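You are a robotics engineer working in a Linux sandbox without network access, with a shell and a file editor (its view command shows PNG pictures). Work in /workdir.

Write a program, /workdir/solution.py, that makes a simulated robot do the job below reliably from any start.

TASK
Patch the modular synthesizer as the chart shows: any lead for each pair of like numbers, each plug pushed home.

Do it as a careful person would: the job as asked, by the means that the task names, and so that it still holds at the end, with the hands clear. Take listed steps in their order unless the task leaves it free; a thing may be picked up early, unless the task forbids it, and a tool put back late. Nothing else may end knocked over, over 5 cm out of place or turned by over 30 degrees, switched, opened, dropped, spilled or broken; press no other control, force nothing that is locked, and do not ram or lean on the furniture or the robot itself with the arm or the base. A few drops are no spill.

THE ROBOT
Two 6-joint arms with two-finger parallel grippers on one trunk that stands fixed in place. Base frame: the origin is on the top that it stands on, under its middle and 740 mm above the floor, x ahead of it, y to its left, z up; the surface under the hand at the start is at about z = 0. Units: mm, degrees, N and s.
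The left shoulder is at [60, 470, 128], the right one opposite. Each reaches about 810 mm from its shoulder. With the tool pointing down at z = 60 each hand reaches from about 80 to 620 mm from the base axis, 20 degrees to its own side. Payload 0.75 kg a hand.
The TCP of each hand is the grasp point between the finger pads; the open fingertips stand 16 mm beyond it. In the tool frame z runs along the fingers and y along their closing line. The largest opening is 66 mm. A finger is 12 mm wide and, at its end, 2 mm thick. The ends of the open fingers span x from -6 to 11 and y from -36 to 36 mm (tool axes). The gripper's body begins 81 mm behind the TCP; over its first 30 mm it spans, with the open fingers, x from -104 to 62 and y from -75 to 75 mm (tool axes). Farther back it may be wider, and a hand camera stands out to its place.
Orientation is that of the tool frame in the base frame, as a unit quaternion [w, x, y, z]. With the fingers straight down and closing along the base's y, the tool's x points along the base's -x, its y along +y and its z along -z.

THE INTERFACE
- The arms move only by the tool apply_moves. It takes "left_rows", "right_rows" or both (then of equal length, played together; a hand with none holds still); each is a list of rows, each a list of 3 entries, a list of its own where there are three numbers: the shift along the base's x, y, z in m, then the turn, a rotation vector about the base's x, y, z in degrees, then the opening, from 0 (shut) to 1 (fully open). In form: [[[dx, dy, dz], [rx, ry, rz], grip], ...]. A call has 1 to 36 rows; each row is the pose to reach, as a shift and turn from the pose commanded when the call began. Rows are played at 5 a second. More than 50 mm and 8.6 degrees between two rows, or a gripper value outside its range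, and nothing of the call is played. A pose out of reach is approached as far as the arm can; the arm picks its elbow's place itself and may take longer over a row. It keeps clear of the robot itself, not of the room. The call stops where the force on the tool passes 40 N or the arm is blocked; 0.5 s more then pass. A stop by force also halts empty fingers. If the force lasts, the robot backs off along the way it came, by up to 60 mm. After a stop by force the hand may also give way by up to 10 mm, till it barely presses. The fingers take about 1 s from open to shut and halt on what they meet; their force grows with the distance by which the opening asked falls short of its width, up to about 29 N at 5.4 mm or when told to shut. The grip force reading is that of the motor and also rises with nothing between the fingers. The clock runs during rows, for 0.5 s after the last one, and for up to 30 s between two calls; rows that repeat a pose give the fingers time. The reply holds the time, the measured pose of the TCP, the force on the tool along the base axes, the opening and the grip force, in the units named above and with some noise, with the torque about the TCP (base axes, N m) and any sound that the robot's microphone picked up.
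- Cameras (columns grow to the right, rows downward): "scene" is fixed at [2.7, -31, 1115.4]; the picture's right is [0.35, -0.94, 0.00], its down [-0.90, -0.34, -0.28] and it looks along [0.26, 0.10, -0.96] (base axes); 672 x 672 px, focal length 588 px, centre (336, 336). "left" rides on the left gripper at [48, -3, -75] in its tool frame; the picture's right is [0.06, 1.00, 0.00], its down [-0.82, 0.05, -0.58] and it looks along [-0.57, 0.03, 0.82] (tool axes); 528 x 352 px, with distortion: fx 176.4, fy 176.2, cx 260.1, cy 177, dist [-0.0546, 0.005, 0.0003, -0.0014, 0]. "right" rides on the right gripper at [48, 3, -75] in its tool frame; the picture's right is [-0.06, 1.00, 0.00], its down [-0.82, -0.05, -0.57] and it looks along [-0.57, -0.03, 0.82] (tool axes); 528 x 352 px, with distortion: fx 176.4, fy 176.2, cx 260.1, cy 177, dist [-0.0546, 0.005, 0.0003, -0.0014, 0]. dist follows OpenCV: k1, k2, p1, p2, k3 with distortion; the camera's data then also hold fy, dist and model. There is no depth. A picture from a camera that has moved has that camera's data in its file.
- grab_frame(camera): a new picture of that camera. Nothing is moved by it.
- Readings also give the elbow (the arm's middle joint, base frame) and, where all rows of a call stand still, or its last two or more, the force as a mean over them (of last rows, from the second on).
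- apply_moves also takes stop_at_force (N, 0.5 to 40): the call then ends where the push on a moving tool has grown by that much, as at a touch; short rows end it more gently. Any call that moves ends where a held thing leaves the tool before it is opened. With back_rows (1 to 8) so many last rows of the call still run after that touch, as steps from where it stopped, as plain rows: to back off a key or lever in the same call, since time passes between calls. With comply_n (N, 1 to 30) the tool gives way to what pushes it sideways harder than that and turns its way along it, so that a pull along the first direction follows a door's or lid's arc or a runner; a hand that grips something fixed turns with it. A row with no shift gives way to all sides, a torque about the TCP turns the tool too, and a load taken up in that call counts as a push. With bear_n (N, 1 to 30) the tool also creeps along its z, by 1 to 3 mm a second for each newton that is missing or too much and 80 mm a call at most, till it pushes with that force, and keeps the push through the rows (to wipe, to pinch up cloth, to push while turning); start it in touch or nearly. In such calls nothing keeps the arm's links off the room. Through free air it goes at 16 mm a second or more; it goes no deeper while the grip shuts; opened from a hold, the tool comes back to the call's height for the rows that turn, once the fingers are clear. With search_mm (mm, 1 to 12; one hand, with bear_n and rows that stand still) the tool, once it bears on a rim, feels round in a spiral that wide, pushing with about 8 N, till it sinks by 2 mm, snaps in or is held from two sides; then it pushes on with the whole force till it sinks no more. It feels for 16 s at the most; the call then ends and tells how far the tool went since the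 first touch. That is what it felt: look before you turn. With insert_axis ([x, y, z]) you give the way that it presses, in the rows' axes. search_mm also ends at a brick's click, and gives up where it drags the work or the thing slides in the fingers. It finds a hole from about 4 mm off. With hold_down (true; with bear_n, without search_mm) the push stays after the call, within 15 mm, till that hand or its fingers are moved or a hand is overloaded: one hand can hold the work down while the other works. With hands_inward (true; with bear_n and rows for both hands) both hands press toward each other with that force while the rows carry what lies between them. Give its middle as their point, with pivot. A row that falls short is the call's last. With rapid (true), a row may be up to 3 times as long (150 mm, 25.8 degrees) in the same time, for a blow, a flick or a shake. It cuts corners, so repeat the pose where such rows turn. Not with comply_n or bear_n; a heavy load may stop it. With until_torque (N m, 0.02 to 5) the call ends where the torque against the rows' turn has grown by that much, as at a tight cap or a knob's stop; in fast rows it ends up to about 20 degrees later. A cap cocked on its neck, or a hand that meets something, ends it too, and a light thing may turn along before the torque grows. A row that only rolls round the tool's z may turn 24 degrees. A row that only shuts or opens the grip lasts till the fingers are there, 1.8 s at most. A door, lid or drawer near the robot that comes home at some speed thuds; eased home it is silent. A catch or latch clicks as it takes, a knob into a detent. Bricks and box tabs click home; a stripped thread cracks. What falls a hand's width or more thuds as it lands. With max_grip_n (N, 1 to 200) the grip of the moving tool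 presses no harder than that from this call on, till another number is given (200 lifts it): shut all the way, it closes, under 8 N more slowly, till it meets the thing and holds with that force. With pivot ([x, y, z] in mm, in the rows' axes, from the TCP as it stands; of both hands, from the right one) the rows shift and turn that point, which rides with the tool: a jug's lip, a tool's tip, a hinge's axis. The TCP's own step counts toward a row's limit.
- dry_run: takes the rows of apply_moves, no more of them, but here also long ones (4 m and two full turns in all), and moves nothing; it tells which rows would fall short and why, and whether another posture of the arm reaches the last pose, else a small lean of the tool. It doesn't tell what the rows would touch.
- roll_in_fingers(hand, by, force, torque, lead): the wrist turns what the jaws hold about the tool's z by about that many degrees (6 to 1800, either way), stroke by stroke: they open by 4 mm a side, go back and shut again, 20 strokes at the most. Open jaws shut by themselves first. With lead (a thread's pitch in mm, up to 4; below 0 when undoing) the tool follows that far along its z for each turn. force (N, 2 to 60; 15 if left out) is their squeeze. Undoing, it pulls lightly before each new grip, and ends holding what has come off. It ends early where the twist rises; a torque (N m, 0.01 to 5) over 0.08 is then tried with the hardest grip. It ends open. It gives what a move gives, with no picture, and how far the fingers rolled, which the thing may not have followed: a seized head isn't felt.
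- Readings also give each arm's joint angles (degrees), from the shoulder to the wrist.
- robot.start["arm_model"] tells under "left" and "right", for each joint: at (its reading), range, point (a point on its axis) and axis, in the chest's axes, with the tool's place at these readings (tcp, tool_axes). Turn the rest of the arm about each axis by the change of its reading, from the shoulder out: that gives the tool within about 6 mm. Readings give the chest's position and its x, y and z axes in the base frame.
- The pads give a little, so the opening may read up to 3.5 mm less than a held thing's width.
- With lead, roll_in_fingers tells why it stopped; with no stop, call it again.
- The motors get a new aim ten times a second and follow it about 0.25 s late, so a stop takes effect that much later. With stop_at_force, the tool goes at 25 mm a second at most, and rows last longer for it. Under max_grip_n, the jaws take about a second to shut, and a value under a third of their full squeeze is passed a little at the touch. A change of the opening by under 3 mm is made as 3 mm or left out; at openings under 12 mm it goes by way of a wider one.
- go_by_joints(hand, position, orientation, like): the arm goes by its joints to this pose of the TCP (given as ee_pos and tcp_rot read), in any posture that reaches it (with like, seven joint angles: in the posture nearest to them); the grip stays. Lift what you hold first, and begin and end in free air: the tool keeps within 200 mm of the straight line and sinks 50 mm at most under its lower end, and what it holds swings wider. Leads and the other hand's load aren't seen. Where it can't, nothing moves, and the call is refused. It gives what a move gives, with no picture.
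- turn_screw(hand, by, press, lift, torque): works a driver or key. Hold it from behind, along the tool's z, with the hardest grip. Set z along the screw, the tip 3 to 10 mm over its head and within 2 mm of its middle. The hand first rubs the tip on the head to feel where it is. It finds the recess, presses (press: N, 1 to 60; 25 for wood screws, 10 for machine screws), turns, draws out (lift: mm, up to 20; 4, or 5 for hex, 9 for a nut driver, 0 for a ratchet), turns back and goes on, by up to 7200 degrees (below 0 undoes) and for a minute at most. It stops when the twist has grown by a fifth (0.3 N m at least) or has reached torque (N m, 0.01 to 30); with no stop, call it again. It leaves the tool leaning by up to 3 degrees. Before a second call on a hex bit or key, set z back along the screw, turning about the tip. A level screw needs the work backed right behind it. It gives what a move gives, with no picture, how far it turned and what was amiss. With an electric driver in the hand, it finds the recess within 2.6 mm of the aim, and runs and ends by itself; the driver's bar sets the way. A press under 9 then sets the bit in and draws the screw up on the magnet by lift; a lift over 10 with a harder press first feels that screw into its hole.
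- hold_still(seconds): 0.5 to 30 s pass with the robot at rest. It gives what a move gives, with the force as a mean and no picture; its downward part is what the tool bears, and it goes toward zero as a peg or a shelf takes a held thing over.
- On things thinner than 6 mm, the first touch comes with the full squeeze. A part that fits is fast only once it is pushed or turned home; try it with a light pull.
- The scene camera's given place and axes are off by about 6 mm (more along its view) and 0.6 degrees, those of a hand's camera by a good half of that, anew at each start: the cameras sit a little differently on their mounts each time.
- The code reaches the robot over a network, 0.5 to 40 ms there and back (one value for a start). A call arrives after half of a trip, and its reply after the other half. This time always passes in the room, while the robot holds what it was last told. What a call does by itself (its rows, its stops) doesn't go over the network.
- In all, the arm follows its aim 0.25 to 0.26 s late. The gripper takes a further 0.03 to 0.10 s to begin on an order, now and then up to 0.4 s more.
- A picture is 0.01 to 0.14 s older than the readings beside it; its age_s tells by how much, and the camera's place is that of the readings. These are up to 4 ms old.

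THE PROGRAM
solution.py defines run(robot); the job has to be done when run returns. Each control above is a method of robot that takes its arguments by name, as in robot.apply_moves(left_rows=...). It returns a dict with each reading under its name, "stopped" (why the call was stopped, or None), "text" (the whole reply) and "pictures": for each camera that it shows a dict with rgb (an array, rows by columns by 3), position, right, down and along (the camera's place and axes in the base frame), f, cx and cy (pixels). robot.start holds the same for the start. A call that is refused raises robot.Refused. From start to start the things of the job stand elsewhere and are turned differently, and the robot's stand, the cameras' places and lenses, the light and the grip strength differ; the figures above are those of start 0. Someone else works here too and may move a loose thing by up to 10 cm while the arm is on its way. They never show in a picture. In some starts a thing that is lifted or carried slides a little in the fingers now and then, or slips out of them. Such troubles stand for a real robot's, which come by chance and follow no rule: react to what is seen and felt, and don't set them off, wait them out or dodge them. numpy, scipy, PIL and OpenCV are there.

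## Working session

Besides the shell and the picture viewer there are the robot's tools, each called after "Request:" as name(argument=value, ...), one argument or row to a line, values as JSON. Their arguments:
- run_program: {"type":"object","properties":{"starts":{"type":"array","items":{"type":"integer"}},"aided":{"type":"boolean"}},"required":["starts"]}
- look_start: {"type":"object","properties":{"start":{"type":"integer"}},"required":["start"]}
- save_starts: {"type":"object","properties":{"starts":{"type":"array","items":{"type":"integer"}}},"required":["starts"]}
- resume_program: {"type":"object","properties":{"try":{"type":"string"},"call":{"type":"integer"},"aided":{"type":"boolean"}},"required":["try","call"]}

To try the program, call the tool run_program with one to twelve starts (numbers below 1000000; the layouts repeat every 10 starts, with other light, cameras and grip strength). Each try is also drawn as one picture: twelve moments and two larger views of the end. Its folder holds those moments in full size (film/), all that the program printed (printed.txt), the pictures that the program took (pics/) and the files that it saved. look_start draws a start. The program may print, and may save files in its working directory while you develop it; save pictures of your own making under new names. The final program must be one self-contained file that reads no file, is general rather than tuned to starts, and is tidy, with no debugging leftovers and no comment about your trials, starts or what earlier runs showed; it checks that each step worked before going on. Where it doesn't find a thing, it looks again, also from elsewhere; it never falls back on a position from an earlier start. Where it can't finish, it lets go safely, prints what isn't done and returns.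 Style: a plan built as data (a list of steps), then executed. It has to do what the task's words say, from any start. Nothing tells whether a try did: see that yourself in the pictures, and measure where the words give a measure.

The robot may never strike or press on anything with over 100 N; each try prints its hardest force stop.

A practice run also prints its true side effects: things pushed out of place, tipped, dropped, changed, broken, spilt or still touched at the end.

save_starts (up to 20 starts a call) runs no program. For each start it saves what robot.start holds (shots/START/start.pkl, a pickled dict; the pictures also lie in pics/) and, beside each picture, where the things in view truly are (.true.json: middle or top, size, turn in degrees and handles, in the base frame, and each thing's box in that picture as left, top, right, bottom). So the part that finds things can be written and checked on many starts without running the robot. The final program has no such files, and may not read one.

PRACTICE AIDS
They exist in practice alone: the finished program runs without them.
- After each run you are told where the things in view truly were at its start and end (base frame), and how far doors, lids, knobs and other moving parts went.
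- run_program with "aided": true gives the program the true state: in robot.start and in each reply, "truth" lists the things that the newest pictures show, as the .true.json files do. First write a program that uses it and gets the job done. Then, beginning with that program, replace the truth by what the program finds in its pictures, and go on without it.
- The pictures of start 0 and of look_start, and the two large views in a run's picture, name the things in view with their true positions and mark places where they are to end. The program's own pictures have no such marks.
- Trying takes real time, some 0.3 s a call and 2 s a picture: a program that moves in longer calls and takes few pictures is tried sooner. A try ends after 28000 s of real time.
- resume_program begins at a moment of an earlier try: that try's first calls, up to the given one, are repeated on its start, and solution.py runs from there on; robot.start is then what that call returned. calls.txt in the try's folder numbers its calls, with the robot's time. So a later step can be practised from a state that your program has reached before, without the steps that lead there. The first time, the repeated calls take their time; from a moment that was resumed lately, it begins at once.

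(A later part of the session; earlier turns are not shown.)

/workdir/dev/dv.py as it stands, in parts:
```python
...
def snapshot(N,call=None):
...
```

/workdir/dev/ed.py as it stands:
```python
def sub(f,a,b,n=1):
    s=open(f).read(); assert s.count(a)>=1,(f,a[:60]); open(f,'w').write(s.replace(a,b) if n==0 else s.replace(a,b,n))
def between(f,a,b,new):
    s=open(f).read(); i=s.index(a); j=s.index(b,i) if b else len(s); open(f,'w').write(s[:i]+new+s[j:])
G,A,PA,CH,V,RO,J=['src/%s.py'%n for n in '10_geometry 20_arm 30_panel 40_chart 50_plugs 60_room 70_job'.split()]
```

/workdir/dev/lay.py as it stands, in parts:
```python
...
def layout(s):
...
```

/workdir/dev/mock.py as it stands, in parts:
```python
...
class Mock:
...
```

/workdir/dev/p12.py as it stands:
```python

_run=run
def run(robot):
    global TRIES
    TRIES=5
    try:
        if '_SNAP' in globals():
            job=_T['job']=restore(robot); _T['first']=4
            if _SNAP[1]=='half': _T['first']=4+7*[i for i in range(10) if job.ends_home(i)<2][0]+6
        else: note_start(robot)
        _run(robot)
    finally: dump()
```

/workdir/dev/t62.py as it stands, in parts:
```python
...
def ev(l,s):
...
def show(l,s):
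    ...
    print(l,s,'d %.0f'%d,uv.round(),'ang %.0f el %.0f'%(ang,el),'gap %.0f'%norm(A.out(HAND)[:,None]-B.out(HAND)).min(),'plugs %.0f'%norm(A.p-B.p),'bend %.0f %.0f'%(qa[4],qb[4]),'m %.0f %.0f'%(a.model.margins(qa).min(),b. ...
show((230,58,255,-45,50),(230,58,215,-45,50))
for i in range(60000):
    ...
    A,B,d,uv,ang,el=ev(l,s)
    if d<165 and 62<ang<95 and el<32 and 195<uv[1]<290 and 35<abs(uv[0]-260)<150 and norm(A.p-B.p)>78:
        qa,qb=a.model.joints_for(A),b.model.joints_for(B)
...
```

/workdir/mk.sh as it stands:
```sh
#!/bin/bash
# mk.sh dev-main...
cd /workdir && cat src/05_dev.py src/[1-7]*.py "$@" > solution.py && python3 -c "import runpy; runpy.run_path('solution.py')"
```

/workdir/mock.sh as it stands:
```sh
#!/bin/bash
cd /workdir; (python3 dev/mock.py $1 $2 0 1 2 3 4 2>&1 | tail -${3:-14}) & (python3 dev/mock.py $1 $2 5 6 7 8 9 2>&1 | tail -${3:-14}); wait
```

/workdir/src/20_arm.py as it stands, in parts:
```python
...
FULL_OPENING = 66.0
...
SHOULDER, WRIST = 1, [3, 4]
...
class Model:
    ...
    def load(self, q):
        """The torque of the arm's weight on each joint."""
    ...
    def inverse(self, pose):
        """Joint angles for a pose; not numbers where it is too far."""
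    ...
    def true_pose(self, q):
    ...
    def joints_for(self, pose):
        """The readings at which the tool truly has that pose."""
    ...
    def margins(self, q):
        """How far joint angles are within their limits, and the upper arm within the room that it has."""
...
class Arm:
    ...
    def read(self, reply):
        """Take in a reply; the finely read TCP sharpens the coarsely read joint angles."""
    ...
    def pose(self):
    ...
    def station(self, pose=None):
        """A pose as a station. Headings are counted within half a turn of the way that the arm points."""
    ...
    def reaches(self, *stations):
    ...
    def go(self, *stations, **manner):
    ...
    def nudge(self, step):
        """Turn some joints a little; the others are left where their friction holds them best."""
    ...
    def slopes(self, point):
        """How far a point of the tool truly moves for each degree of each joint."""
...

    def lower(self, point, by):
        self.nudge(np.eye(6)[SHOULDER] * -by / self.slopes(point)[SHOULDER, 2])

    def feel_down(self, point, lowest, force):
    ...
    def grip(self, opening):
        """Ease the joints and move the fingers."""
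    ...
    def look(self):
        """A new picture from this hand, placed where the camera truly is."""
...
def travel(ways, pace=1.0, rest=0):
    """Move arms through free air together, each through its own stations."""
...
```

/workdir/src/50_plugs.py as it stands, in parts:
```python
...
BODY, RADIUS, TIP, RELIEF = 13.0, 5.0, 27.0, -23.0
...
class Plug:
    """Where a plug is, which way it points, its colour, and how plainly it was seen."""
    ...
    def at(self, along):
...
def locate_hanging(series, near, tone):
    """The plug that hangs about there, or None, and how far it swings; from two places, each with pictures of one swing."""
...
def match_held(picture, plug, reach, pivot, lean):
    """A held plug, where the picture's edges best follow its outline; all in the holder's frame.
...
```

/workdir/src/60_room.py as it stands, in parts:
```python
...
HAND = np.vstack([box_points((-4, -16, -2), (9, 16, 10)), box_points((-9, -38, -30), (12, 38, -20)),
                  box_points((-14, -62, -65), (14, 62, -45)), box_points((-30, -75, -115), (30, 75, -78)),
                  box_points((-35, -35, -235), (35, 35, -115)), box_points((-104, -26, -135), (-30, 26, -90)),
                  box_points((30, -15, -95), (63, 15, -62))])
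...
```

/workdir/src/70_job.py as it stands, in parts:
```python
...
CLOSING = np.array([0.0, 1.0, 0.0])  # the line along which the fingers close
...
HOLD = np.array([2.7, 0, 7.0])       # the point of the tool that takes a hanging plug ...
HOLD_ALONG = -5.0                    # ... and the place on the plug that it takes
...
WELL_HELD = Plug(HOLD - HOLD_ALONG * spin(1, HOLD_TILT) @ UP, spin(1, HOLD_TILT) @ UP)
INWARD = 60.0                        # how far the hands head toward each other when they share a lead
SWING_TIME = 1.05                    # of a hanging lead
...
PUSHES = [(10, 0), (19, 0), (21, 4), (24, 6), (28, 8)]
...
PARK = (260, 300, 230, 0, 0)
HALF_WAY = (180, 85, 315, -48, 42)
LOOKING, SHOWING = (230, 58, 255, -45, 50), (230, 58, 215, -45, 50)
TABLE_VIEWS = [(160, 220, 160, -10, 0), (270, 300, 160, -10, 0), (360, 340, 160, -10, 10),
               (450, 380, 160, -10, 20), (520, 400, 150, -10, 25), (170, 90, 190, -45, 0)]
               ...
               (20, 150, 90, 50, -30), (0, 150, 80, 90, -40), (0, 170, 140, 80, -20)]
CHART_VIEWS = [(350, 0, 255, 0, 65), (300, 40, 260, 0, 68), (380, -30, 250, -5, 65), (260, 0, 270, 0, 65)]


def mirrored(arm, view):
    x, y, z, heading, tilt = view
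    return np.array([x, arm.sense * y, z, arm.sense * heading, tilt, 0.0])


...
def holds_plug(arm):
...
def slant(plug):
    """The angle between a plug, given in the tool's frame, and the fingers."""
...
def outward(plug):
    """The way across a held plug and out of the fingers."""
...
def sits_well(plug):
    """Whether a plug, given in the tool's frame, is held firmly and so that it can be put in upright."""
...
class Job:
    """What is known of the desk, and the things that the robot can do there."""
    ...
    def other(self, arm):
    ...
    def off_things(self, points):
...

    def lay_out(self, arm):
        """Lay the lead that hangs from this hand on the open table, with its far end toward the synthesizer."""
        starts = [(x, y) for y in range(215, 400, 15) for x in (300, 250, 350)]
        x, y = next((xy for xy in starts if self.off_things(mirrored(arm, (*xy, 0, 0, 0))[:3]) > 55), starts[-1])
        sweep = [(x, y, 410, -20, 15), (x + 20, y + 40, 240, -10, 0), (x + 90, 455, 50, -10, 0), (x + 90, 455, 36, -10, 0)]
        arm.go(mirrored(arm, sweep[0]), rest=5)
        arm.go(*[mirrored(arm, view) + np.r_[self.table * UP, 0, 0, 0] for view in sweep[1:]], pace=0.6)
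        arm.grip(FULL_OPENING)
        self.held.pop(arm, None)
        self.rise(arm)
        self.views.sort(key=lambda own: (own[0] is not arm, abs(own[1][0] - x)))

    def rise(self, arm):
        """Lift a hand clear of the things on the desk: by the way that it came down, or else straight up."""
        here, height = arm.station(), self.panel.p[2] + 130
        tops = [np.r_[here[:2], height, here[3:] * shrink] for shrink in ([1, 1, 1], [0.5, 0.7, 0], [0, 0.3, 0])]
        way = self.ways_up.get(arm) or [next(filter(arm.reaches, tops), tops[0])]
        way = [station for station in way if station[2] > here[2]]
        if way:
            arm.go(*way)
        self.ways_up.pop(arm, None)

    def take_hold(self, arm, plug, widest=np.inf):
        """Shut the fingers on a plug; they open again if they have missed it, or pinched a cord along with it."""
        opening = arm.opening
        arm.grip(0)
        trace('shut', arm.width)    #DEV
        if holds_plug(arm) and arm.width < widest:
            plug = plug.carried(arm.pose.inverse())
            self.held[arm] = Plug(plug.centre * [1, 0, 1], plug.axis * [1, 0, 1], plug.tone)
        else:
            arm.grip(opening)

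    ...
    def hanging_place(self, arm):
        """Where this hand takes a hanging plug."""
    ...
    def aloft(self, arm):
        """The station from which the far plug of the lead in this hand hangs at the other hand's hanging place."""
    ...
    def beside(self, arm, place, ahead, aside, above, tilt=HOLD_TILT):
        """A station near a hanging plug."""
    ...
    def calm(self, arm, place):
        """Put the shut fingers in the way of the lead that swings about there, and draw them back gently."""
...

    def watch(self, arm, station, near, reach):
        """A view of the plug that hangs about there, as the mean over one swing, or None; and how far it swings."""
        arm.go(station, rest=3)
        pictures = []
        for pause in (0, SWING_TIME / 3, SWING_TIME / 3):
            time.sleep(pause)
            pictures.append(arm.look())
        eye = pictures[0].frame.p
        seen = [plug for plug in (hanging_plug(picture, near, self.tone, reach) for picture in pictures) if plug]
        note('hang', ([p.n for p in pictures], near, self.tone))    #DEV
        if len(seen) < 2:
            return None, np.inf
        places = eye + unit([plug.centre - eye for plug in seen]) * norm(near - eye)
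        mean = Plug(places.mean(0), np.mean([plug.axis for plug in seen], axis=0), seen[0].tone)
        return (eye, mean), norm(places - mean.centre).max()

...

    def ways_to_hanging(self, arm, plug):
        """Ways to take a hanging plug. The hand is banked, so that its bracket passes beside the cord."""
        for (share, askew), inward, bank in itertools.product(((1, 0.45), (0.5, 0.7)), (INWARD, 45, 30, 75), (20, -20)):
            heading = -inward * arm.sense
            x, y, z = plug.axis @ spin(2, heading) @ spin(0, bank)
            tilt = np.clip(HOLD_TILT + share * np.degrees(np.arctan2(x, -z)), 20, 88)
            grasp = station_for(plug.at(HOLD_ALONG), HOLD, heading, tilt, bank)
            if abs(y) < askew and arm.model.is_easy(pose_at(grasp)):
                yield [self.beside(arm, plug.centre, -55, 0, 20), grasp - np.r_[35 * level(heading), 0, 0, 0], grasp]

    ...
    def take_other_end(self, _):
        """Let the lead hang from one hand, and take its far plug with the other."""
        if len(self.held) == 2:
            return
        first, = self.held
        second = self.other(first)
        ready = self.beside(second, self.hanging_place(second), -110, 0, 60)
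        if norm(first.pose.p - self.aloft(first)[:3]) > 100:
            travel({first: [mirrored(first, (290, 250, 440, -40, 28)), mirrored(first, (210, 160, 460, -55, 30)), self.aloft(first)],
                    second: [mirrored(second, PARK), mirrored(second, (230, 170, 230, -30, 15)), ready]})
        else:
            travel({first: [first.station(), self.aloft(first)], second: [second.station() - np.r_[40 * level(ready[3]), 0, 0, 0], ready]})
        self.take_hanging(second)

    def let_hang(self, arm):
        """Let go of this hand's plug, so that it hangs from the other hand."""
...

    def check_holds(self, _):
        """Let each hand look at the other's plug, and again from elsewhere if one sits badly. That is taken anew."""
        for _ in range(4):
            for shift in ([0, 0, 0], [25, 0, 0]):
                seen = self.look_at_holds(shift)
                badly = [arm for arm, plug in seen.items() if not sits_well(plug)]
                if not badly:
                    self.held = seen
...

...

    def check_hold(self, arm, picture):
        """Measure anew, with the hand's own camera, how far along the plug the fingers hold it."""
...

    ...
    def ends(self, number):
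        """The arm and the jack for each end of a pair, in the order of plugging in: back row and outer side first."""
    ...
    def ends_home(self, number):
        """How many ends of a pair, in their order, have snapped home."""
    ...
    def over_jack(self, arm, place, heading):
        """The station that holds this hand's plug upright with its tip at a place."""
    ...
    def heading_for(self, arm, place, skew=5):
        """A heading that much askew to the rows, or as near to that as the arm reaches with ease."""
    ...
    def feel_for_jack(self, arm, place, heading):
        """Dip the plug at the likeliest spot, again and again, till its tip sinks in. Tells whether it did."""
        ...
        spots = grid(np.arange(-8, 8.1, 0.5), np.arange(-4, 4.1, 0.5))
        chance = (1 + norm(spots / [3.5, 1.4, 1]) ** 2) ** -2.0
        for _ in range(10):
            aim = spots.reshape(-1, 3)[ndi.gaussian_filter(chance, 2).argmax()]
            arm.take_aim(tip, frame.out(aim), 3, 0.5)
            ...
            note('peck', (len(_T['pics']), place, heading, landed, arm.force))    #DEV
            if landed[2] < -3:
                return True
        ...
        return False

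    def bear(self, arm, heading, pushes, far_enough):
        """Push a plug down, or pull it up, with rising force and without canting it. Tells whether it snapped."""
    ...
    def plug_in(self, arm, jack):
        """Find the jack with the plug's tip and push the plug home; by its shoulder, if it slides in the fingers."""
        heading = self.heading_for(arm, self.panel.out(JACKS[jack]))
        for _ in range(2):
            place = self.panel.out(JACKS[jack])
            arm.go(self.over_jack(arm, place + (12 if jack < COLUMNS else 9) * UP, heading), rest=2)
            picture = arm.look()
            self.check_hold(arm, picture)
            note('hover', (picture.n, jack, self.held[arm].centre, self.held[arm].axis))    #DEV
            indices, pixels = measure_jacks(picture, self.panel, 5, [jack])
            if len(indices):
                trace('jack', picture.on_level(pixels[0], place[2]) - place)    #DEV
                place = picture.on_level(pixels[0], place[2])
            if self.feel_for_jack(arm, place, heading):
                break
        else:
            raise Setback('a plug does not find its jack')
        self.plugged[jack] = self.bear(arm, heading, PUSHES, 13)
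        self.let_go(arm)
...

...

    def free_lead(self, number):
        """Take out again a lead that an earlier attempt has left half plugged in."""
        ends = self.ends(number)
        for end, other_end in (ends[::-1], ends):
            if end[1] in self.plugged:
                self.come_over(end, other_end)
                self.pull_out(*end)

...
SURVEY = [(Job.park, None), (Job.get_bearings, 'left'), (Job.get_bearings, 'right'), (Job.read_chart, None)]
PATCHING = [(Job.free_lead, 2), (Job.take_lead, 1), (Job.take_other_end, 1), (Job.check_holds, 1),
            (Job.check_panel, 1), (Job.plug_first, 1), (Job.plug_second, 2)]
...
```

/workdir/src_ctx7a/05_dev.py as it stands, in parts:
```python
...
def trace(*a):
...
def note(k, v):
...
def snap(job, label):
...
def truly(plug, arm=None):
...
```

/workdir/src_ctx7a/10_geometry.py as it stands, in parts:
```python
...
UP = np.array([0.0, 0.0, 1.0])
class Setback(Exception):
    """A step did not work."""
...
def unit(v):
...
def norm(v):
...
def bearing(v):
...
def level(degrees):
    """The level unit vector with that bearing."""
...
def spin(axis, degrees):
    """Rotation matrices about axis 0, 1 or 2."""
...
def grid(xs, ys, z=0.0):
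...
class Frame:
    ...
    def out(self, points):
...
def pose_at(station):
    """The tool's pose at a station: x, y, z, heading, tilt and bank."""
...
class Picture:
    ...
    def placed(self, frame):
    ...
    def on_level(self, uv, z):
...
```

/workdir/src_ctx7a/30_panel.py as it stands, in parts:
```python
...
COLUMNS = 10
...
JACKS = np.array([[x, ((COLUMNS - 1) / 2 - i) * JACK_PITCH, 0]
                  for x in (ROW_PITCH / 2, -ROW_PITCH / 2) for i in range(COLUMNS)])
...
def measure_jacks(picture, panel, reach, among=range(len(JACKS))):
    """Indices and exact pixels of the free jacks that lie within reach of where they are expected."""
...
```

```bash
cd /workdir && sed -i 's/195<uv\[1\]<290/60<uv[1]<165/; s/d<165/d<185/' dev/t62.py && python3 - <<'E'
exec(open('dev/ed.py').read())
between(J,'    def watch(self, arm','    def ways_to_hanging','''    def watch(self, arm, station):
        """Pictures from a station, spread over one swing of a hanging lead."""
        arm.go(station, rest=3)
        pictures = []
        for pause in (0, SWING_TIME / 3, SWING_TIME / 3):
            time.sleep(pause)
            pictures.append(arm.look())
        return pictures

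    def find_hanging(self, arm):
        """Bring the hanging plug to rest at this hand's hanging place, and measure from two sides where it is."""
        holder, place = self.other(arm), self.hanging_place(arm)
        for back, above, swing_allowed in HANGING_VIEWS:
            if not holds_plug(holder):
                raise Setback('the lead has slipped out')
            self.calm(arm, place)
            series = [self.watch(arm, self.beside(arm, place, -back, 0, above)),
                      self.watch(arm, self.beside(arm, place, -back, 70, above + 10))]
            note('hang2', ([[p.n for p in pictures] for pictures in series], place, self.tone))    #DEV
            holder.read(arm.reply)
            plug, swing = locate_hanging(series, place, self.tone)
            if plug is None:
                continue
            trace('hangs', plug.centre - place, np.degrees(plug.axis @ spin(2, -INWARD * arm.sense))[:2], swing, plug.merit, truly(plug))    #DEV
            better = holder.station() + 0.7 * np.r_[place - plug.centre, 0, 0, 0]
            if norm(plug.centre - place) < 28:
                if swing < swing_allowed:
                    return plug
            elif norm((better - self.aloft(holder))[:3]) < 90 and holder.reaches(better):
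                holder.go(better, pace=0.4)
        raise Setback('no plug is seen hanging still')

''')
sub(J,"CHART_VIEWS = ","HANGING_VIEWS = [(46, 70, 3), (56, 70, 3), (80, 60, 4), (46, 85, 6), (70, 50, 6)]\nCHART_VIEWS = ")
E
python3 dev/t62.py; sed -n 1,200p dev/mock.py
```

```text
(230, 58, 255, -45, 50) (230, 58, 215, -45, 50) d 196 [179. 126.] ang 66 el 18 gap 69 plugs 123 bend 43 37 m 8 10
(265, 45, 230, -30, 40) (245, 50, 225, -50, 50) d 151 [130. 155.] ang 63 el 16 gap 43 plugs 97 bend 57 32 m 20 10
(260, 55, 240, -35, 50) (220, 45, 210, -35, 50) d 160 [110. 108.] ang 69 el 19 gap 43 plugs 112 bend 46 48 m 13 16
(235, 30, 275, -55, 50) (210, 45, 225, -35, 50) d 164 [185.  99.] ang 67 el 26 gap 43 plugs 94 bend 39 51 m 11 15
(225, 45, 220, -35, 45) (240, 45, 210, -60, 50) d 166 [186. 159.] ang 63 el 14 gap 45 plugs 92 bend 51 24 m 16 10
(240, 65, 245, -30, 55) (220, 45, 210, -45, 50) d 169 [120. 103.] ang 67 el 17 gap 54 plugs 117 bend 52 38 m 12 12
(240, 60, 215, -35, 45) (225, 50, 210, -40, 50) d 170 [139. 159.] ang 71 el 12 gap 44 plugs 111 bend 48 42 m 14 13
(260, 55, 230, -30, 40) (245, 55, 205, -40, 50) d 172 [133. 137.] ang 73 el 21 gap 43 plugs 114 bend 56 39 m 18 13
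(265, 60, 260, -70, 45) (250, 15, 210, -35, 50) d 174 [219. 119.] ang 62 el 27 gap 48 plugs 91 bend 40 46 m 10 22
(215, 60, 245, -50, 35) (205, 30, 210, -45, 50) d 175 [190. 146.] ang 62 el 27 gap 51 plugs 97 bend 55 40 m 12 15
(225, 45, 265, -30, 50) (250, 40, 215, -65, 50) d 177 [195. 109.] ang 65 el 24 gap 52 plugs 102 bend 59 23 m 15 12
(220, 45, 260, -45, 35) (235, 35, 215, -55, 50) d 178 [213. 141.] ang 65 el 30 gap 43 plugs 93 bend 60 28 m 16 12
(260, 65, 260, -40, 35) (255, 30, 215, -50, 50) d 180 [179. 134.] ang 63 el 30 gap 53 plugs 105 bend 60 31 m 15 15
(260, 65, 245, -45, 40) (255, 35, 210, -40, 50) d 182 [182. 141.] ang 71 el 23 gap 47 plugs 106 bend 49 39 m 12 17
(255, 65, 235, -40, 40) (245, 50, 220, -40, 50) d 183 [156. 160.] ang 70 el 16 gap 52 plugs 116 bend 50 41 m 13 13
(225, 55, 260, -45, 40) (240, 35, 215, -50, 50) d 185 [208. 136.] ang 68 el 26 gap 46 plugs 102 bend 54 32 m 12 13
import sys,os; os.environ['OMP_NUM_THREADS']='1'; sys.path.insert(0,'dev')
import dv
from lay import *
import traceback
REAL={k:getattr(dv,k) for k in ('fit_plug','match_held','lying_cords','locate_hanging','measure_jacks','lying_plugs')}
class Mock:
    class Refused(Exception): pass
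    def __init__(s,n,slip,seed):
        s.start=pickle.load(open(f'shots/{n}/start.pkl','rb')); s.rng=np.random.default_rng(seed); s.slip=slip
        s.t=0; s.job=None; s.w={k:66. for k in SIDES}; s.room=(99,''); s.gap=(999,'')
        a={k:Arm(s,k) for k in SIDES}; s.m={k:a[k].model for k in SIDES}; s.q={k:a[k].q for k in SIDES}; s.c={k:s.m[k].forward(a[k].command) for k in SIDES}
    def reply(s,**k):
        r=dict(time=s.t,stopped=None,text=''); r.update(k)
        for k in SIDES: r.update({k+'_joint angles':np.insert(s.q[k],2,0),k+'_ee_pos':s.m[k].forward(s.q[k]).p,k+'_grip_width':s.w[k],k+'_force':[0,0,0]})
        return r
    def apply_moves(s,**rows):
        extra={}; who=[f.name for f in traceback.extract_stack()]; j=s.job; tr={}
        for k in SIDES:
            R=rows.get(k+'_rows')
            if not R: continue
            assert len(R)<=36; m=s.m[k]; c=s.c[k]; n=len(R); qs=[]
            for r in R:
                new=Frame(c.p+1000*np.array(r[0]),turn(r[1])@c.axes)
                assert norm(new.p-s.c[k].p)<=50 and norm(turn_vector(new.axes@s.c[k].axes.T))<=8.6
                s.c[k]=new; q=m.inverse(new); q=q+SAG*m.load(q); s.q[k]=np.clip(s.q[k],q-FRICTION,q+FRICTION); qs.append(s.q[k])
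            mm=j.arms[k].model
            if 'bear' in who:
                P=j.arms[k].pose; P.p[2]=j.panel.p[2]+(60 if 'pull_out' in who else 22); s.q[k]=mm.joints_for(P); qs=[s.q[k]]*n
                if s.rng.random()>20*s.slip: extra['heard']='snap'
            P=mm.true_pose(np.array(qs)); tr[k]=P.p[:,None]+HAND@np.swapaxes(P.axes,1,2)
            if not {'plug_in','pull_out'}&set(who): s.room=min(s.room,(j.off_things(tr[k]).min().round(),'/'.join(who[4:-2])))
            g=R[-1][2]*66
            s.w[k]=g if g>0 else (9. if s.w[k]>5 else 0.)
            if s.w[k]==9 and s.rng.random()<s.slip:
                s.w[k]=0.; extra['stopped']='lost'; trace('SLIP',k,who[4:-2])
                if 9 not in s.w.values() and len(j.plugged)%2==0: s.plugs.append(s.last)
        if j.panel is not None:
            for k in SIDES: tr.setdefault(k,j.arms[k].pose.out(HAND)[None])
            s.gap=min(s.gap,(norm(tr['left'][::3,::3,None]-tr['right'][::3,None,::3]).min().round(),'/'.join(who[4:-2])))
        s.t+=n*.2+.5
        return s.reply(**extra)
    def dry_run(s,**k): return dict(text='')
    def grab_frame(s,camera): return s.reply(pictures=s.start['pictures'])
def trial(n,slip=0,seed=0,real=False):
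    J,plugs=layout(n); R=Mock(n,slip,seed); job=R.job=Job(R); dv._T.update(log=[],pics=[],notes={})
    for a in job.arms.values(): a.model.errors[:6]=R.rng.normal(size=6)*[1.5,.5,.5,3,2.5,2.5]
    R.plugs=[]
    for p in plugs:
        if all(norm(p.centre-q.centre)>38 for q in R.plugs): R.plugs.append(p)
    R.plugs=(R.plugs+plugs[1::4])[:10]
    job.panel=J.panel; job.chart=J.chart; job.pairs=snapshot(load('036_start30')[1]).pairs
    def patch(name,f):
        def g(*a,**k):
            if real and R.rng.random()<.1: REAL[name](*a,**k)
            return f(*a,**k)
        setattr(dv,name,g)
    patch('fit_plug',lambda pics,p,*a,**k:Plug(p.centre,p.axis,np.ones(3),.8))
    patch('match_held',lambda pic,p,reach,*a:Plug(p.centre+(R.rng.random()<10*slip and reach[1]>5)*10*outward(p),p.axis,np.ones(3),.8))
    def lying(pic,plane,least,cord=False):
        out=[Plug(p.at(-120*cord),p.axis,p.tone,.8) for p in R.plugs if norm(plane-p.at(-120*cord)).min()<6 and in_sight(pic,np.array([p.at(TIP-120*cord),p.at(RELIEF-120*cord)])).all()]
        if len(plane)<50 and out:
            R.last=min(R.plugs,key=lambda q:norm(q.at(-120*cord)-plane.mean((0,1)))); R.plugs.remove(R.last)
        return out
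    patch('lying_plugs',lying); patch('lying_cords',lambda *a:lying(*a,True))
    dv.BY_CLEAR_PLUG=dv.BY_CLEAR_PLUG._replace(find=dv.lying_plugs); dv.BY_ANY_PLUG=dv.BY_ANY_PLUG._replace(find=dv.lying_plugs); dv.clutter=lambda *a:0; dv.BY_CORD=dv.BY_CORD._replace(find=dv.lying_cords)
    def lay(arm):
        Job.lay_out(job,arm); R.plugs.append(Plug([arm.pose.p[0]-90,280*arm.sense,job.table+5],-level(70*arm.sense),np.ones(3))); trace('LAID')
    job.lay_out=lay
    def hang(series,near,tone): return (None,np.inf) if R.rng.random()<30*slip else (Plug(near+R.rng.normal(size=3)*900*slip,np.array(R.lean)*[R.rng.random(),R.rng.random(),1],np.ones(3),.8),0)
    R.lean=[0,0,-1] if not slip else np.r_[R.rng.normal(size=2)*.35,-1]
    patch('locate_hanging',hang)
    patch('measure_jacks',lambda pic,panel,reach,among=range(20):(np.array(among),pic.pixel(panel.out(JACKS[list(among)]))))
    dv.time.sleep=lambda t:None
    if os.path.exists('dev/mock_more.py'): exec(open('dev/mock_more.py').read(),{**globals(),**locals()})
    job.park(); dv._T.update(first=4,job=job); dv.run(R)
    L=dv._T['log']; open('/tmp/mock.txt','w').write('\n'.join(L))
    print(n,seed,'seated',len(job.plugged),'t',round(R.t),'slips',sum(l.startswith('SLIP') for l in L),'laid',L.count('LAID'),'room',*R.room,'gap',*R.gap)
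    for l in [l for i,l in enumerate(L) if l.startswith(('no route','END')) or l.startswith('SETBACK') and not any(x.startswith('SLIP') for x in L[i-30:i])][:2]: print('   ',l.replace(' ','')[:220])
if __name__=='__main__':
    for n in sys.argv[3:]: trial(int(n),float(sys.argv[1]),int(sys.argv[2])+int(n),sys.argv[1]=='0.0')
```

```bash
cd /workdir && cat > dev/t63.py <<'E'
import sys; sys.path.insert(0,'dev')
from mock import *
pairs=snapshot(load('036_start30')[1]).pairs
for n in range(10):
    J,_=layout(n); R=Mock(n,0,0); job=Job(R); job.panel=J.panel; job.pairs=pairs; D=[]
    for k in range(10):
        (a,j),(b,_)=job.ends(k)
        top=pose_at(mirrored(b,(230,50,215,-45,50))).out(WELL_HELD.at(RELIEF))
        D.append(norm(top-job.panel.out(JACKS[j]+36*UP)))
    print(n,J.panel.p.round(),round(bearing(J.panel.axes[:,0])),np.round(D))
print(pairs)
E
python3 dev/t63.py
```

```text
0 [234.  15.  53.] 22 [179. 158. 197. 248. 223. 222. 200. 173. 244. 224.]
1 [253.  -2.  46.] -16 [176. 177. 217. 242. 218. 240. 211. 174. 241. 235.]
2 [311.  11.  44.] 5 [204. 197. 233. 264. 242. 256. 220. 188. 252. 244.]
3 [244.  39.  42.] -19 [199. 160. 191. 273. 246. 212. 188. 203. 275. 209.]
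4 [259.   9.  50.] -11 [180. 170. 208. 250. 224. 232. 202. 177. 247. 226.]
5 [248. -20.  47.] 11 [165. 186. 231. 224. 201. 257. 231. 160. 220. 257.]
6 [282.  48.  49.] -2 [212. 164. 191. 286. 260. 211. 181. 204. 280. 202.]
7 [314. -23.  43.] 11 [189. 216. 260. 235. 216. 285. 250. 170. 221. 276.]
8 [240.  45.  42.] -8 [204. 159. 189. 279. 252. 209. 187. 205. 280. 208.]
9 [300.   0.  48.] -9 [193. 190. 225. 258. 234. 247. 212. 181. 249. 235.]
[(3, 4), (5, 6), (7, 8), (0, 2), (1, 12), (9, 15), (17, 18), (13, 16), (10, 14), (11, 19)]
```

```bash
cd /workdir && grep -B7 -A3 -m1 '^no route' runs/042_start54/trace.txt | cut -c1-170; grep '^no route' runs/042_start54/trace.txt | cut -c1-170 | sed -n '2,3p'; grep -A22 -m1 '^shut 3' runs/042_start55/trace.txt | cut -c1-110 | head -14
```

```text
push 10 [-0.15, -0.06, -6.48] -0.77 [0.21, 1.6, 10.25] None 
  #947 play right t=1207.6 at [244.9, 91.3, 65.6, -2.3, 52.2, -0.1] F [-0.24, -3.88, 19.65] w 9.1 [0.22, 1.79, 3.35, 2.01, -1.53, 0.91] !! heard: snap
push 19 [-0.44, 0.04, -10.47] -0.14 [-0.24, -3.88, 19.65] snap 
  #948 play right t=1208.5 at [244.9, 91.5, 65.7, -2.8, 51.9, -0.5] F [-0.3, -5.9, 0.2] w 9.1 [0.07, -0.6, 1.37, -0.52, -0.93, 0.7]
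  #949 play right t=1210.3 at [244.4, 93.7, 67.7, -3.1, 51.5, -0.2] F [-0.4, -8.1, 0.2] w 22.0 [0.01, -0.59, 1.74, -0.48, -0.75, 0.5]
  #950 play right t=1211.3 at [212.3, 99.9, 89.1, -2.5, 51.3, -0.1] F [-0.3, -3.5, -1.7] w 22.0 [-0.48, -1.48, 1.71, -0.18, -0.64, 0.63]
seated 12 True
no route right [[212.31, 99.88, 89.09, -2.54, 51.28, -0.11], [212.31, 99.88, 174.15, -2.54, 51.28, -0.11]]
SETBACK plug_second 4 the right arm does not reach
  #952 play left t=1212.3 at [260.3, 299.8, 230.5, -0.2, 0.1, -0.1] F [-0.3, -0.2, -0.3] w 65.8 [0.28, 0.04, -0.04, -0.12, -0.09, 0.4]
  #953 play right t=1213.3 at [212.5, 99.5, 86.0, -2.6, 51.1, -0.1] F [-0.9, 6.4, -0.1] w 22.0 [0.07, -0.03, -0.42, -0.21, 0.32, -0.4]
no route right [[213.75, 98.43, 80.49, -2.62, 51.03, -0.21], [213.75, 98.43, 174.15, -2.62, 51.03, -0.21]]
no route right [[215.1, 97.91, 75.54, -2.74, 50.94, 0.07], [215.1, 97.91, 174.15, -2.74, 50.94, 0.07]]
```

```bash
cd /workdir && python3 - <<'E'
exec(open('dev/ed.py').read())
between(J,'    def lay_out(self','    def take_hold','''    def lay_out(self, arm):
        """Lay the lead that hangs from this hand on the open table, alongside the synthesizer."""
        lanes = range(310, 371, 10)
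        y = next((y for y in lanes if self.off_things(grid(range(220, 500, 20), [y * arm.sense])).min() > 80), lanes[-1])
        sweep = [(260, y, 410, -20, 25), (290, y, 240, -10, 0), (480, y, 50, -10, 0), (480, y, 36, -10, 0)]
        arm.go(mirrored(arm, sweep[0]), rest=5)
        arm.go(*[mirrored(arm, view) + np.r_[self.table * UP, 0, 0, 0] for view in sweep[1:]], pace=0.6)
        arm.grip(FULL_OPENING)
        self.held.pop(arm, None)
        self.rise(arm)
        self.views.sort(key=lambda own: (own[0] is not arm, abs(own[1][0] - sweep[0][0])))

    def rise(self, arm):
        """Lift a hand clear of the things on the desk: by the way that it came down, straight up, or by the shoulder."""
        here, height = arm.station(), self.panel.p[2] + 130
        ways = [self.ways_up[arm]] if arm in self.ways_up else []
        ways += [[np.r_[here[:2], height, here[3:] * shrink]] for shrink in ([1, 1, 1], [0.5, 0.7, 0], [0, 0.3, 0])]
        ways += [[arm.station(arm.model.true_pose(arm.q + arm.swing(np.zeros(3), height - here[2])))]]
        ways = [[station for station in way if station[2] > here[2]] for way in ways]
        way = next((way for way in ways if not way or arm.reaches(*way)), ways[0])
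        if way:
            arm.go(*way)
        self.ways_up.pop(arm, None)

''')
sub(A,'''    def lower(self, point, by):
        self.nudge(np.eye(6)[SHOULDER] * -by / self.slopes(point)[SHOULDER, 2])
''','''    def swing(self, point, up):
        """The turn of the joints by which the shoulder alone lifts a point of the tool that much."""
        return np.eye(6)[SHOULDER] * up / self.slopes(point)[SHOULDER, 2]

    def lower(self, point, by):
        self.nudge(self.swing(point, -by))
''')
sub(J,"travel({first: [first.station(), self.aloft(first)], second: [second.station() - np.r_[40 * level(ready[3]), 0, 0, 0], ready]})","travel({first: [self.aloft(first)], second: [ready]})")
between(J,'    def check_holds','    def check_hold(','''    def check_holds(self, number):
        """Measure how the plugs sit in the fingers; one that sits badly is taken anew."""
        _, jack = self.ends(number)[0]
        slack = 0.3 * self.panel.out(JACKS[jack])[1] if jack in self.plugged else 0
        for _ in range(4):
            for arm in self.held:
                self.show_hold(arm, np.array([0, slack, 0, 0, 0, 0]))
            badly = [arm for arm, plug in self.held.items() if not sits_well(plug)]
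            if not badly:
                snap(self, 'both')    #DEV
                return
            if len(self.held) < 2:
                break
            trace('ANEW', badly[0].side)    #DEV
            self.let_hang(badly[0])
            self.take_other_end(number)
        raise Setback('a plug sits badly in the fingers')

    def show_hold(self, arm, shift):
        """Measure this hand's plug from the side, as the median of the other hand's views."""
        other, pictures = self.other(arm), []
        for looking, showing in HOLD_VIEWS:
            travel({other: [mirrored(other, looking) + shift], arm: [mirrored(arm, showing) + shift]}, rest=2)
            picture = other.look()
            pictures.append(picture.placed(arm.pose.inverse() @ picture.frame))
        self.check_hold(arm, arm.look())
        was = self.held[arm]
        seen = [match_held(picture, was, (5, 13), CLOSING, 22) for picture in pictures]
        for picture in pictures: note('face', (picture.n, picture.frame.p, picture.frame.axes, was.centre, was.axis, self.tone))    #DEV
        tip, axis = np.median([(plug.at(TIP + (was.centre - plug.centre) @ plug.axis), plug.axis) for plug in seen], axis=0)
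        self.held[arm] = Plug(tip - TIP * unit(axis), axis)
        trace('aside', arm.side, np.array([p.merit for p in seen]), (self.held[arm].at(HOLD_ALONG) - HOLD) @ np.c_[outward(self.held[arm]), axis], np.array([slant(p) for p in seen]), np.array([(p.at(TIP) - was.at(TIP)) @ outward(was) for p in seen]))    #DEV
        if other not in self.held:
            other.go(mirrored(other, PARK))

''')
sub(J,"LOOKING, SHOWING = (230, 58, 255, -45, 50), (230, 58, 215, -45, 50)\n","")
sub(J,"HANGING_VIEWS = [(46, 70, 3), (56, 70, 3), (80, 60, 4), (46, 85, 6), (70, 50, 6)]\n","")
sub(J,"(260, 0, 270, 0, 65)]\n","""(260, 0, 270, 0, 65)]
# For the hand that looks, and the hand that shows its plug.
HOLD_VIEWS = [((240, 65, 245, -30, 55), (220, 45, 210, -45, 50)), ((260, 65, 260, -40, 35), (255, 30, 215, -50, 50)),
              ((230, 58, 255, -45, 50), (230, 58, 215, -45, 50))]
# How far behind and above a hanging plug the hand looks at it, and how far the plug may then swing.
HANGING_VIEWS = [(46, 70, 3), (56, 70, 3), (80, 60, 4), (46, 85, 6), (70, 50, 6)]
""")
between(J,'        for _ in range(2):\n            place = self.panel.out(JACKS[jack])','        self.plugged[jack] = self.bear(arm, heading, PUSHES','''        arm.go(self.over_jack(arm, place + (12 if jack < COLUMNS else 9) * UP, heading), rest=2)
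        picture = arm.look()
        self.check_hold(arm, picture)
        note('hover', (picture.n, jack, self.held[arm].centre, self.held[arm].axis))    #DEV
        indices, pixels = measure_jacks(picture, self.panel, 5, [jack])
        if len(indices):
            trace('jack', picture.on_level(pixels[0], place[2]) - place)    #DEV
            place = picture.on_level(pixels[0], place[2])
        if not self.feel_for_jack(arm, place, heading):
            raise Setback('a plug does not find its jack')
''')
sub(J,"        heading = self.heading_for(arm, self.panel.out(JACKS[jack]))\n        arm.go(self.over_jack(arm, place + (12","        place = self.panel.out(JACKS[jack])\n        heading = self.heading_for(arm, place)\n        arm.go(self.over_jack(arm, place + (12")
sub(J,"spots / [3.5, 1.4, 1]","spots / [2.6, 1.4, 1]")
sub(J,"        for _ in range(10):\n            aim","        for _ in range(6):\n            aim")
sub(J,"landed[2] < -3:","landed[2] < -3.2:")
between(J,'    def free_lead','        for end, other_end in','''    def free_lead(self, number):
        """Take out again a lead that an earlier attempt has left half plugged in, unless its other end is well in hand."""
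        ends = self.ends(number)
        loose = self.held.get(ends[1][0])
        if self.ends_home(number) and loose and sits_well(loose):
            return
''')
sub(J,"(Job.check_holds, 1)","(Job.check_holds, 2)")
E
./mock.sh 0.0 0
```

```text
0 0 seated 20 t 903 slips 0 laid 0 room 26.0 take_lead/search/pick/go/travel gap 48.0 plug_first/come_over/travel
1 1 seated 20 t 897 slips 0 laid 0 room 25.0 take_lead/search/pick/feel_down/lower/nudge/play gap 48.0 plug_first/come_over/travel
2 2 seated 20 t 935 slips 0 laid 0 room 3.0 take_lead/search/pick/feel_down/lower/nudge/play gap 48.0 check_panel/travel
3 3 seated 20 t 885 slips 0 laid 0 room 24.0 take_lead/search/pick/go/travel gap 41.0 plug_first/plug_in/go/travel
4 4 seated 20 t 893 slips 0 laid 0 room 31.0 take_lead/search/pick/feel_down/lower/nudge/play gap 51.0 check_panel/travel
5 5 seated 20 t 900 slips 0 laid 0 room 31.0 take_lead/search/pick/go/travel gap 51.0 check_panel/travel
Giving up: no free lead is to be had.
Not done: the lead between jack 2 of row 2 and jack 10 of row 2
6 6 seated 18 t 1747 slips 0 laid 0 room 31.0 take_lead/search/pick/feel_down/lower/nudge/play gap 46.0 check_panel/travel
    SETBACKtake_lead9nofreeleadistobehad
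    SETBACKtake_lead9nofreeleadistobehad
7 7 seated 20 t 883 slips 0 laid 0 room 30.0 take_lead/search/pick/feel_down/lower/nudge/play gap 43.0 plug_first/plug_in/go/travel
8 8 seated 20 t 890 slips 0 laid 0 room 6.0 take_lead/search/pick/feel_down/lower/nudge/play gap 50.0 check_panel/travel
9 9 seated 20 t 901 slips 0 laid 0 room 47.0 take_lead/search/pick/feel_down/lower/nudge/play gap 46.0 plug_first/come_over/travel
```

```bash
cd /workdir && cat dev/mock_more.py 2>/dev/null; cat > dev/mock_more.py <<'E'
def feel(arm,place,heading):
    r=Job.feel_for_jack(job,arm,place,heading)
    if R.rng.random()<20*slip: arm.lower(np.zeros(3),-8); return False
    return r
job.feel_for_jack=feel
E
./mock.sh 0.015 100 30 | grep -v 'Not done' | cut -c1-200;  ./mock.sh 0.01 200 30 | grep -vE 'Not done|SETBACK' | cut -c1-200
```

```text
Giving up: the right arm does not reach.
7 107 seated 13 t 998 slips 7 laid 0 room 24.0 recover/grip/play gap 36.0 free_lead/come_over/travel
    SETBACKplug_second0aplugdoesnotfinditsjack
    SETBACKplug_second0aplugdoesnotfinditsjack
Giving up: a plug does not find its jack.
Giving up: the right arm does not reach.
8 108 seated 8 t 1349 slips 11 laid 0 room 6.0 take_lead/search/pick/feel_down/lower/nudge/play gap 47.0 check_holds/show_hold/travel
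    SETBACKtake_other_end0noplugisseenhangingstill
    SETBACKtake_other_end2noplugisseenhangingstill
Giving up: the left arm does not reach.
9 109 seated 7 t 893 slips 7 laid 0 room 18.0 recover/grip/play gap 46.0 check_holds/show_hold/travel
    SETBACKplug_first2aplugdoesnotfinditsjack
    SETBACKplug_first3aplugdoesnotfinditsjack
0 100 seated 20 t 1918 slips 16 laid 0 room 19.0 recover/grip/play gap 29.0 plug_first/come_over/travel
    SETBACKplug_second2aplugdoesnotfinditsjack
    SETBACKplug_first4aplugdoesnotfinditsjack
Giving up: a plug does not find its jack.
1 101 seated 17 t 1504 slips 5 laid 0 room 23.0 recover/grip/play gap 43.0 check_holds/show_hold/travel
    SETBACKplug_first0aplugdoesnotfinditsjack
    SETBACKplug_first1aplugdoesnotfinditsjack
2 102 seated 20 t 1485 slips 11 laid 0 room 3.0 take_lead/search/pick/feel_down/lower/nudge/play gap 48.0 check_panel/travel
    SETBACKplug_first1aplugdoesnotfinditsjack
3 103 seated 20 t 1718 slips 12 laid 0 room 20.0 recover/grip/play gap 41.0 plug_first/come_over/travel
    SETBACKtake_other_end0noplugisseenhangingstill
    SETBACKplug_first0aplugdoesnotfinditsjack
4 104 seated 20 t 1529 slips 10 laid 0 room 22.0 recover/grip/play gap 46.0 check_holds/show_hold/travel
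    SETBACKplug_first1aplugdoesnotfinditsjack
    SETBACKplug_first1aplugdoesnotfinditsjack
0 200 seated 20 t 1331 slips 6 laid 0 room 24.0 recover/grip/play gap 38.0 plug_first/plug_in/go/travel
1 201 seated 20 t 1161 slips 8 laid 0 room 24.0 recover/grip/play gap 43.0 plug_first/come_over/travel
2 202 seated 20 t 1515 slips 9 laid 0 room 3.0 take_lead/search/pick/feel_down/lower/nudge/play gap 48.0 check_holds/show_hold/travel
Giving up: the left arm does not reach.
3 203 seated 7 t 675 slips 7 laid 0 room 24.0 recover/grip/play gap 49.0 plug_first/come_over/travel
4 204 seated 20 t 1121 slips 3 laid 0 room 23.0 recover/grip/play gap 50.0 check_holds/show_hold/travel
5 205 seated 11 t 686 slips 2 laid 0 room 23.0 recover/grip/play gap 51.0 check_panel/travel
    norouteright[[260.0,-112.26,259.99,40.0,35.0,-0.0],[230.0,-105.25,255.0,45.0,50.0,0.0]]
Giving up: no free lead is to be had.
6 206 seated 18 t 1833 slips 0 laid 0 room 24.0 recover/grip/play gap 46.0 check_panel/travel
7 207 seated 20 t 1786 slips 15 laid 0 room 22.0 recover/grip/play gap 40.0 check_holds/show_hold/travel
Giving up: the left arm does not reach.
8 208 seated 7 t 489 slips 0 laid 0 room 12.0 take_lead/search/pick/feel_down/lower/nudge/play gap 50.0 check_panel/travel
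9 209 seated 20 t 1281 slips 8 laid 0 room 23.0 recover/grip/play gap 50.0 check_panel/travel
```

```bash
cd /workdir && python3 - <<'E'
s=open('dev/t62.py').read()
i=s.index('show((230')
s=s[:i]+'''
def marg(l,s,sh):
    A,B=pose_at(mirrored(a,l)+[0,sh,0,0,0,0]),pose_at(mirrored(b,s)+[0,sh,0,0,0,0])
    return a.model.margins(a.model.joints_for(A)),b.model.margins(b.model.joints_for(B))
for l,s in HOLD_VIEWS: print([[(round(m.min()),int(m.argmin())) for m in marg(l,s,sh)] for sh in (-50,-25,0,25,50)])
for i in range(150000):
    l=tuple(int(v) for v in rng.integers([36,-2,42,-16,7],[60,16,58,-4,12])*5); s=tuple(int(v) for v in np.r_[rng.integers([40,2,40,-14],[56,12,46,-5])*5,50])
    A,B,d,uv,ang,el=ev(l,s)
    if d<200 and 60<ang<95 and el<32 and 60<uv[1]<165 and 35<abs(uv[0]-260)<150 and norm(A.p-B.p)>95:
        qa,qb=a.model.joints_for(A),b.model.joints_for(B)
        m=min(m.min() for sh in (-30,0,50) for m in marg(l,s,sh))
        if min(qa[4],qb[4])>28 and m>5 and norm(A.out(HAND)[:,None]-B.out(HAND)).min()>50: out.append((-m,l,s))
print(len(out))
for m,l,s in sorted(out)[:12]: print(round(-m),end=' '); show(l,s)
'''
open('dev/t64.py','w').write(s)
E
python3 dev/t64.py; python3 - <<'E'
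import sys,glob; sys.path.insert(0,'/workdir/dev')
from dv import *
E=[]
for d in sorted(glob.glob('runs/04[12]*')):
    j=snapshot(load(d[5:])[1]); E+=[a.model.errors[:6] for a in j.arms.values()]
print(np.std(E,0).round(1),np.abs(E).max(0).round(1))
E
```

```text
[[(21, 12), (3, 12)], [(17, 12), (7, 12)], [(12, 12), (12, 12)], [(7, 12), (17, 12)], [(2, 12), (22, 12)]]
[[(24, 12), (6, 12)], [(20, 12), (11, 12)], [(15, 12), (15, 12)], [(11, 12), (19, 12)], [(6, 12), (24, 12)]]
[[(17, 12), (1, 12)], [(13, 12), (5, 12)], [(8, 12), (10, 12)], [(3, 12), (14, 12)], [(-1, 12), (19, 12)]]
240
13 (290, 40, 250, -70, 35) (265, 50, 200, -30, 50) d 190 [208. 141.] ang 63 el 30 gap 55 plugs 106 bend 54 46 m 20 18
11 (280, 45, 255, -75, 35) (260, 50, 200, -30, 50) d 199 [220. 142.] ang 62 el 30 gap 62 plugs 112 bend 55 47 m 18 18
11 (290, 40, 260, -75, 35) (275, 55, 220, -30, 50) d 192 [223. 155.] ang 64 el 26 gap 51 plugs 104 bend 57 47 m 20 17
11 (290, 55, 240, -70, 35) (260, 40, 210, -30, 50) d 185 [199. 159.] ang 61 el 24 gap 53 plugs 104 bend 51 48 m 17 20
11 (295, 50, 245, -75, 40) (270, 50, 220, -30, 50) d 190 [211. 160.] ang 61 el 19 gap 59 plugs 106 bend 47 48 m 17 18
10 (285, 50, 235, -50, 35) (255, 55, 200, -30, 50) d 185 [163. 145.] ang 69 el 25 gap 55 plugs 115 bend 51 47 m 18 17
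10 (295, 45, 225, -50, 35) (260, 55, 200, -35, 50) d 176 [155. 151.] ang 63 el 23 gap 56 plugs 109 bend 50 41 m 20 16
10 (290, 55, 240, -60, 35) (255, 35, 200, -30, 50) d 180 [180. 140.] ang 64 el 28 gap 55 plugs 105 bend 50 48 m 17 21
10 (265, 40, 260, -70, 35) (240, 50, 220, -30, 50) d 185 [206. 149.] ang 63 el 27 gap 52 plugs 102 bend 55 51 m 17 16
10 (285, 50, 260, -60, 35) (250, 50, 215, -30, 50) d 191 [179. 140.] ang 64 el 28 gap 62 plugs 115 bend 54 50 m 17 17
10 (295, 60, 240, -55, 35) (245, 30, 225, -30, 50) d 166 [145. 156.] ang 61 el 21 gap 52 plugs 104 bend 51 52 m 17 20
10 (280, 45, 260, -75, 40) (265, 45, 215, -30, 50) d 189 [224. 141.] ang 64 el 26 gap 54 plugs 102 bend 49 48 m 16 19Traceback (most recent call last):
  File "<stdin>", line 5, in <module>
AttributeError: 'str' object has no attribute 'model'
```

```bash
cd /workdir && python3 - <<'E'
exec(open('dev/ed.py').read())
sub(J,"""        slack = 0.3 * self.panel.out(JACKS[jack])[1] if jack in self.plugged else 0
""","""        slack = np.array([35, 0.22 * self.panel.out(JACKS[jack])[1], 0, 0, 0, 0]) * (jack in self.plugged)
""")
sub(J,"self.show_hold(arm, np.array([0, slack, 0, 0, 0, 0]))","self.show_hold(arm, slack)")
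s=open('dev/t64.py').read()
s=s[:s.index('for i in range(150000)')].replace('[0,sh,0,0,0,0]','[35,sh,0,0,0,0]')
exec(s)
E
./mock.sh 0.01 200 30 | grep -vE 'Not done|SETBACK' | cut -c1-200
```

```text
[[(22, 12), (5, 12)], [(18, 12), (9, 12)], [(13, 12), (14, 12)], [(8, 12), (18, 12)], [(4, 12), (23, 12)]]
[[(26, 12), (9, 12)], [(22, 12), (13, 12)], [(17, 12), (17, 12)], [(13, 12), (21, 4)], [(9, 12), (23, 4)]]
[[(19, 12), (3, 12)], [(14, 12), (7, 12)], [(10, 12), (12, 12)], [(6, 12), (16, 12)], [(1, 12), (20, 12)]]
0 200 seated 20 t 1331 slips 6 laid 0 room 24.0 recover/grip/play gap 38.0 plug_first/plug_in/go/travel
1 201 seated 20 t 1161 slips 8 laid 0 room 24.0 recover/grip/play gap 43.0 plug_first/come_over/travel
2 202 seated 20 t 1515 slips 9 laid 0 room 3.0 take_lead/search/pick/feel_down/lower/nudge/play gap 48.0 check_holds/show_hold/travel
3 203 seated 20 t 1321 slips 9 laid 0 room 23.0 recover/grip/play gap 41.0 plug_first/come_over/travel
4 204 seated 20 t 1121 slips 3 laid 0 room 23.0 recover/grip/play gap 50.0 check_holds/show_hold/travel
5 205 seated 20 t 1082 slips 4 laid 0 room 23.0 recover/grip/play gap 51.0 check_panel/travel
Giving up: no free lead is to be had.
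6 206 seated 18 t 1833 slips 0 laid 0 room 24.0 recover/grip/play gap 46.0 check_panel/travel
7 207 seated 20 t 1786 slips 15 laid 0 room 22.0 recover/grip/play gap 40.0 check_holds/show_hold/travel
8 208 seated 20 t 1131 slips 2 laid 0 room 6.0 take_lead/search/pick/feel_down/lower/nudge/play gap 49.0 check_holds/show_hold/travel
9 209 seated 20 t 1281 slips 8 laid 0 room 23.0 recover/grip/play gap 50.0 check_panel/travel
```

```bash
cd /workdir && ./mk.sh dev/p12.py && rm -rf src_ctx8a && cp -r src src_ctx8a && df -h . | tail -1
```

```text
/dev/vda        252G  7.3G   74G   9% /
```

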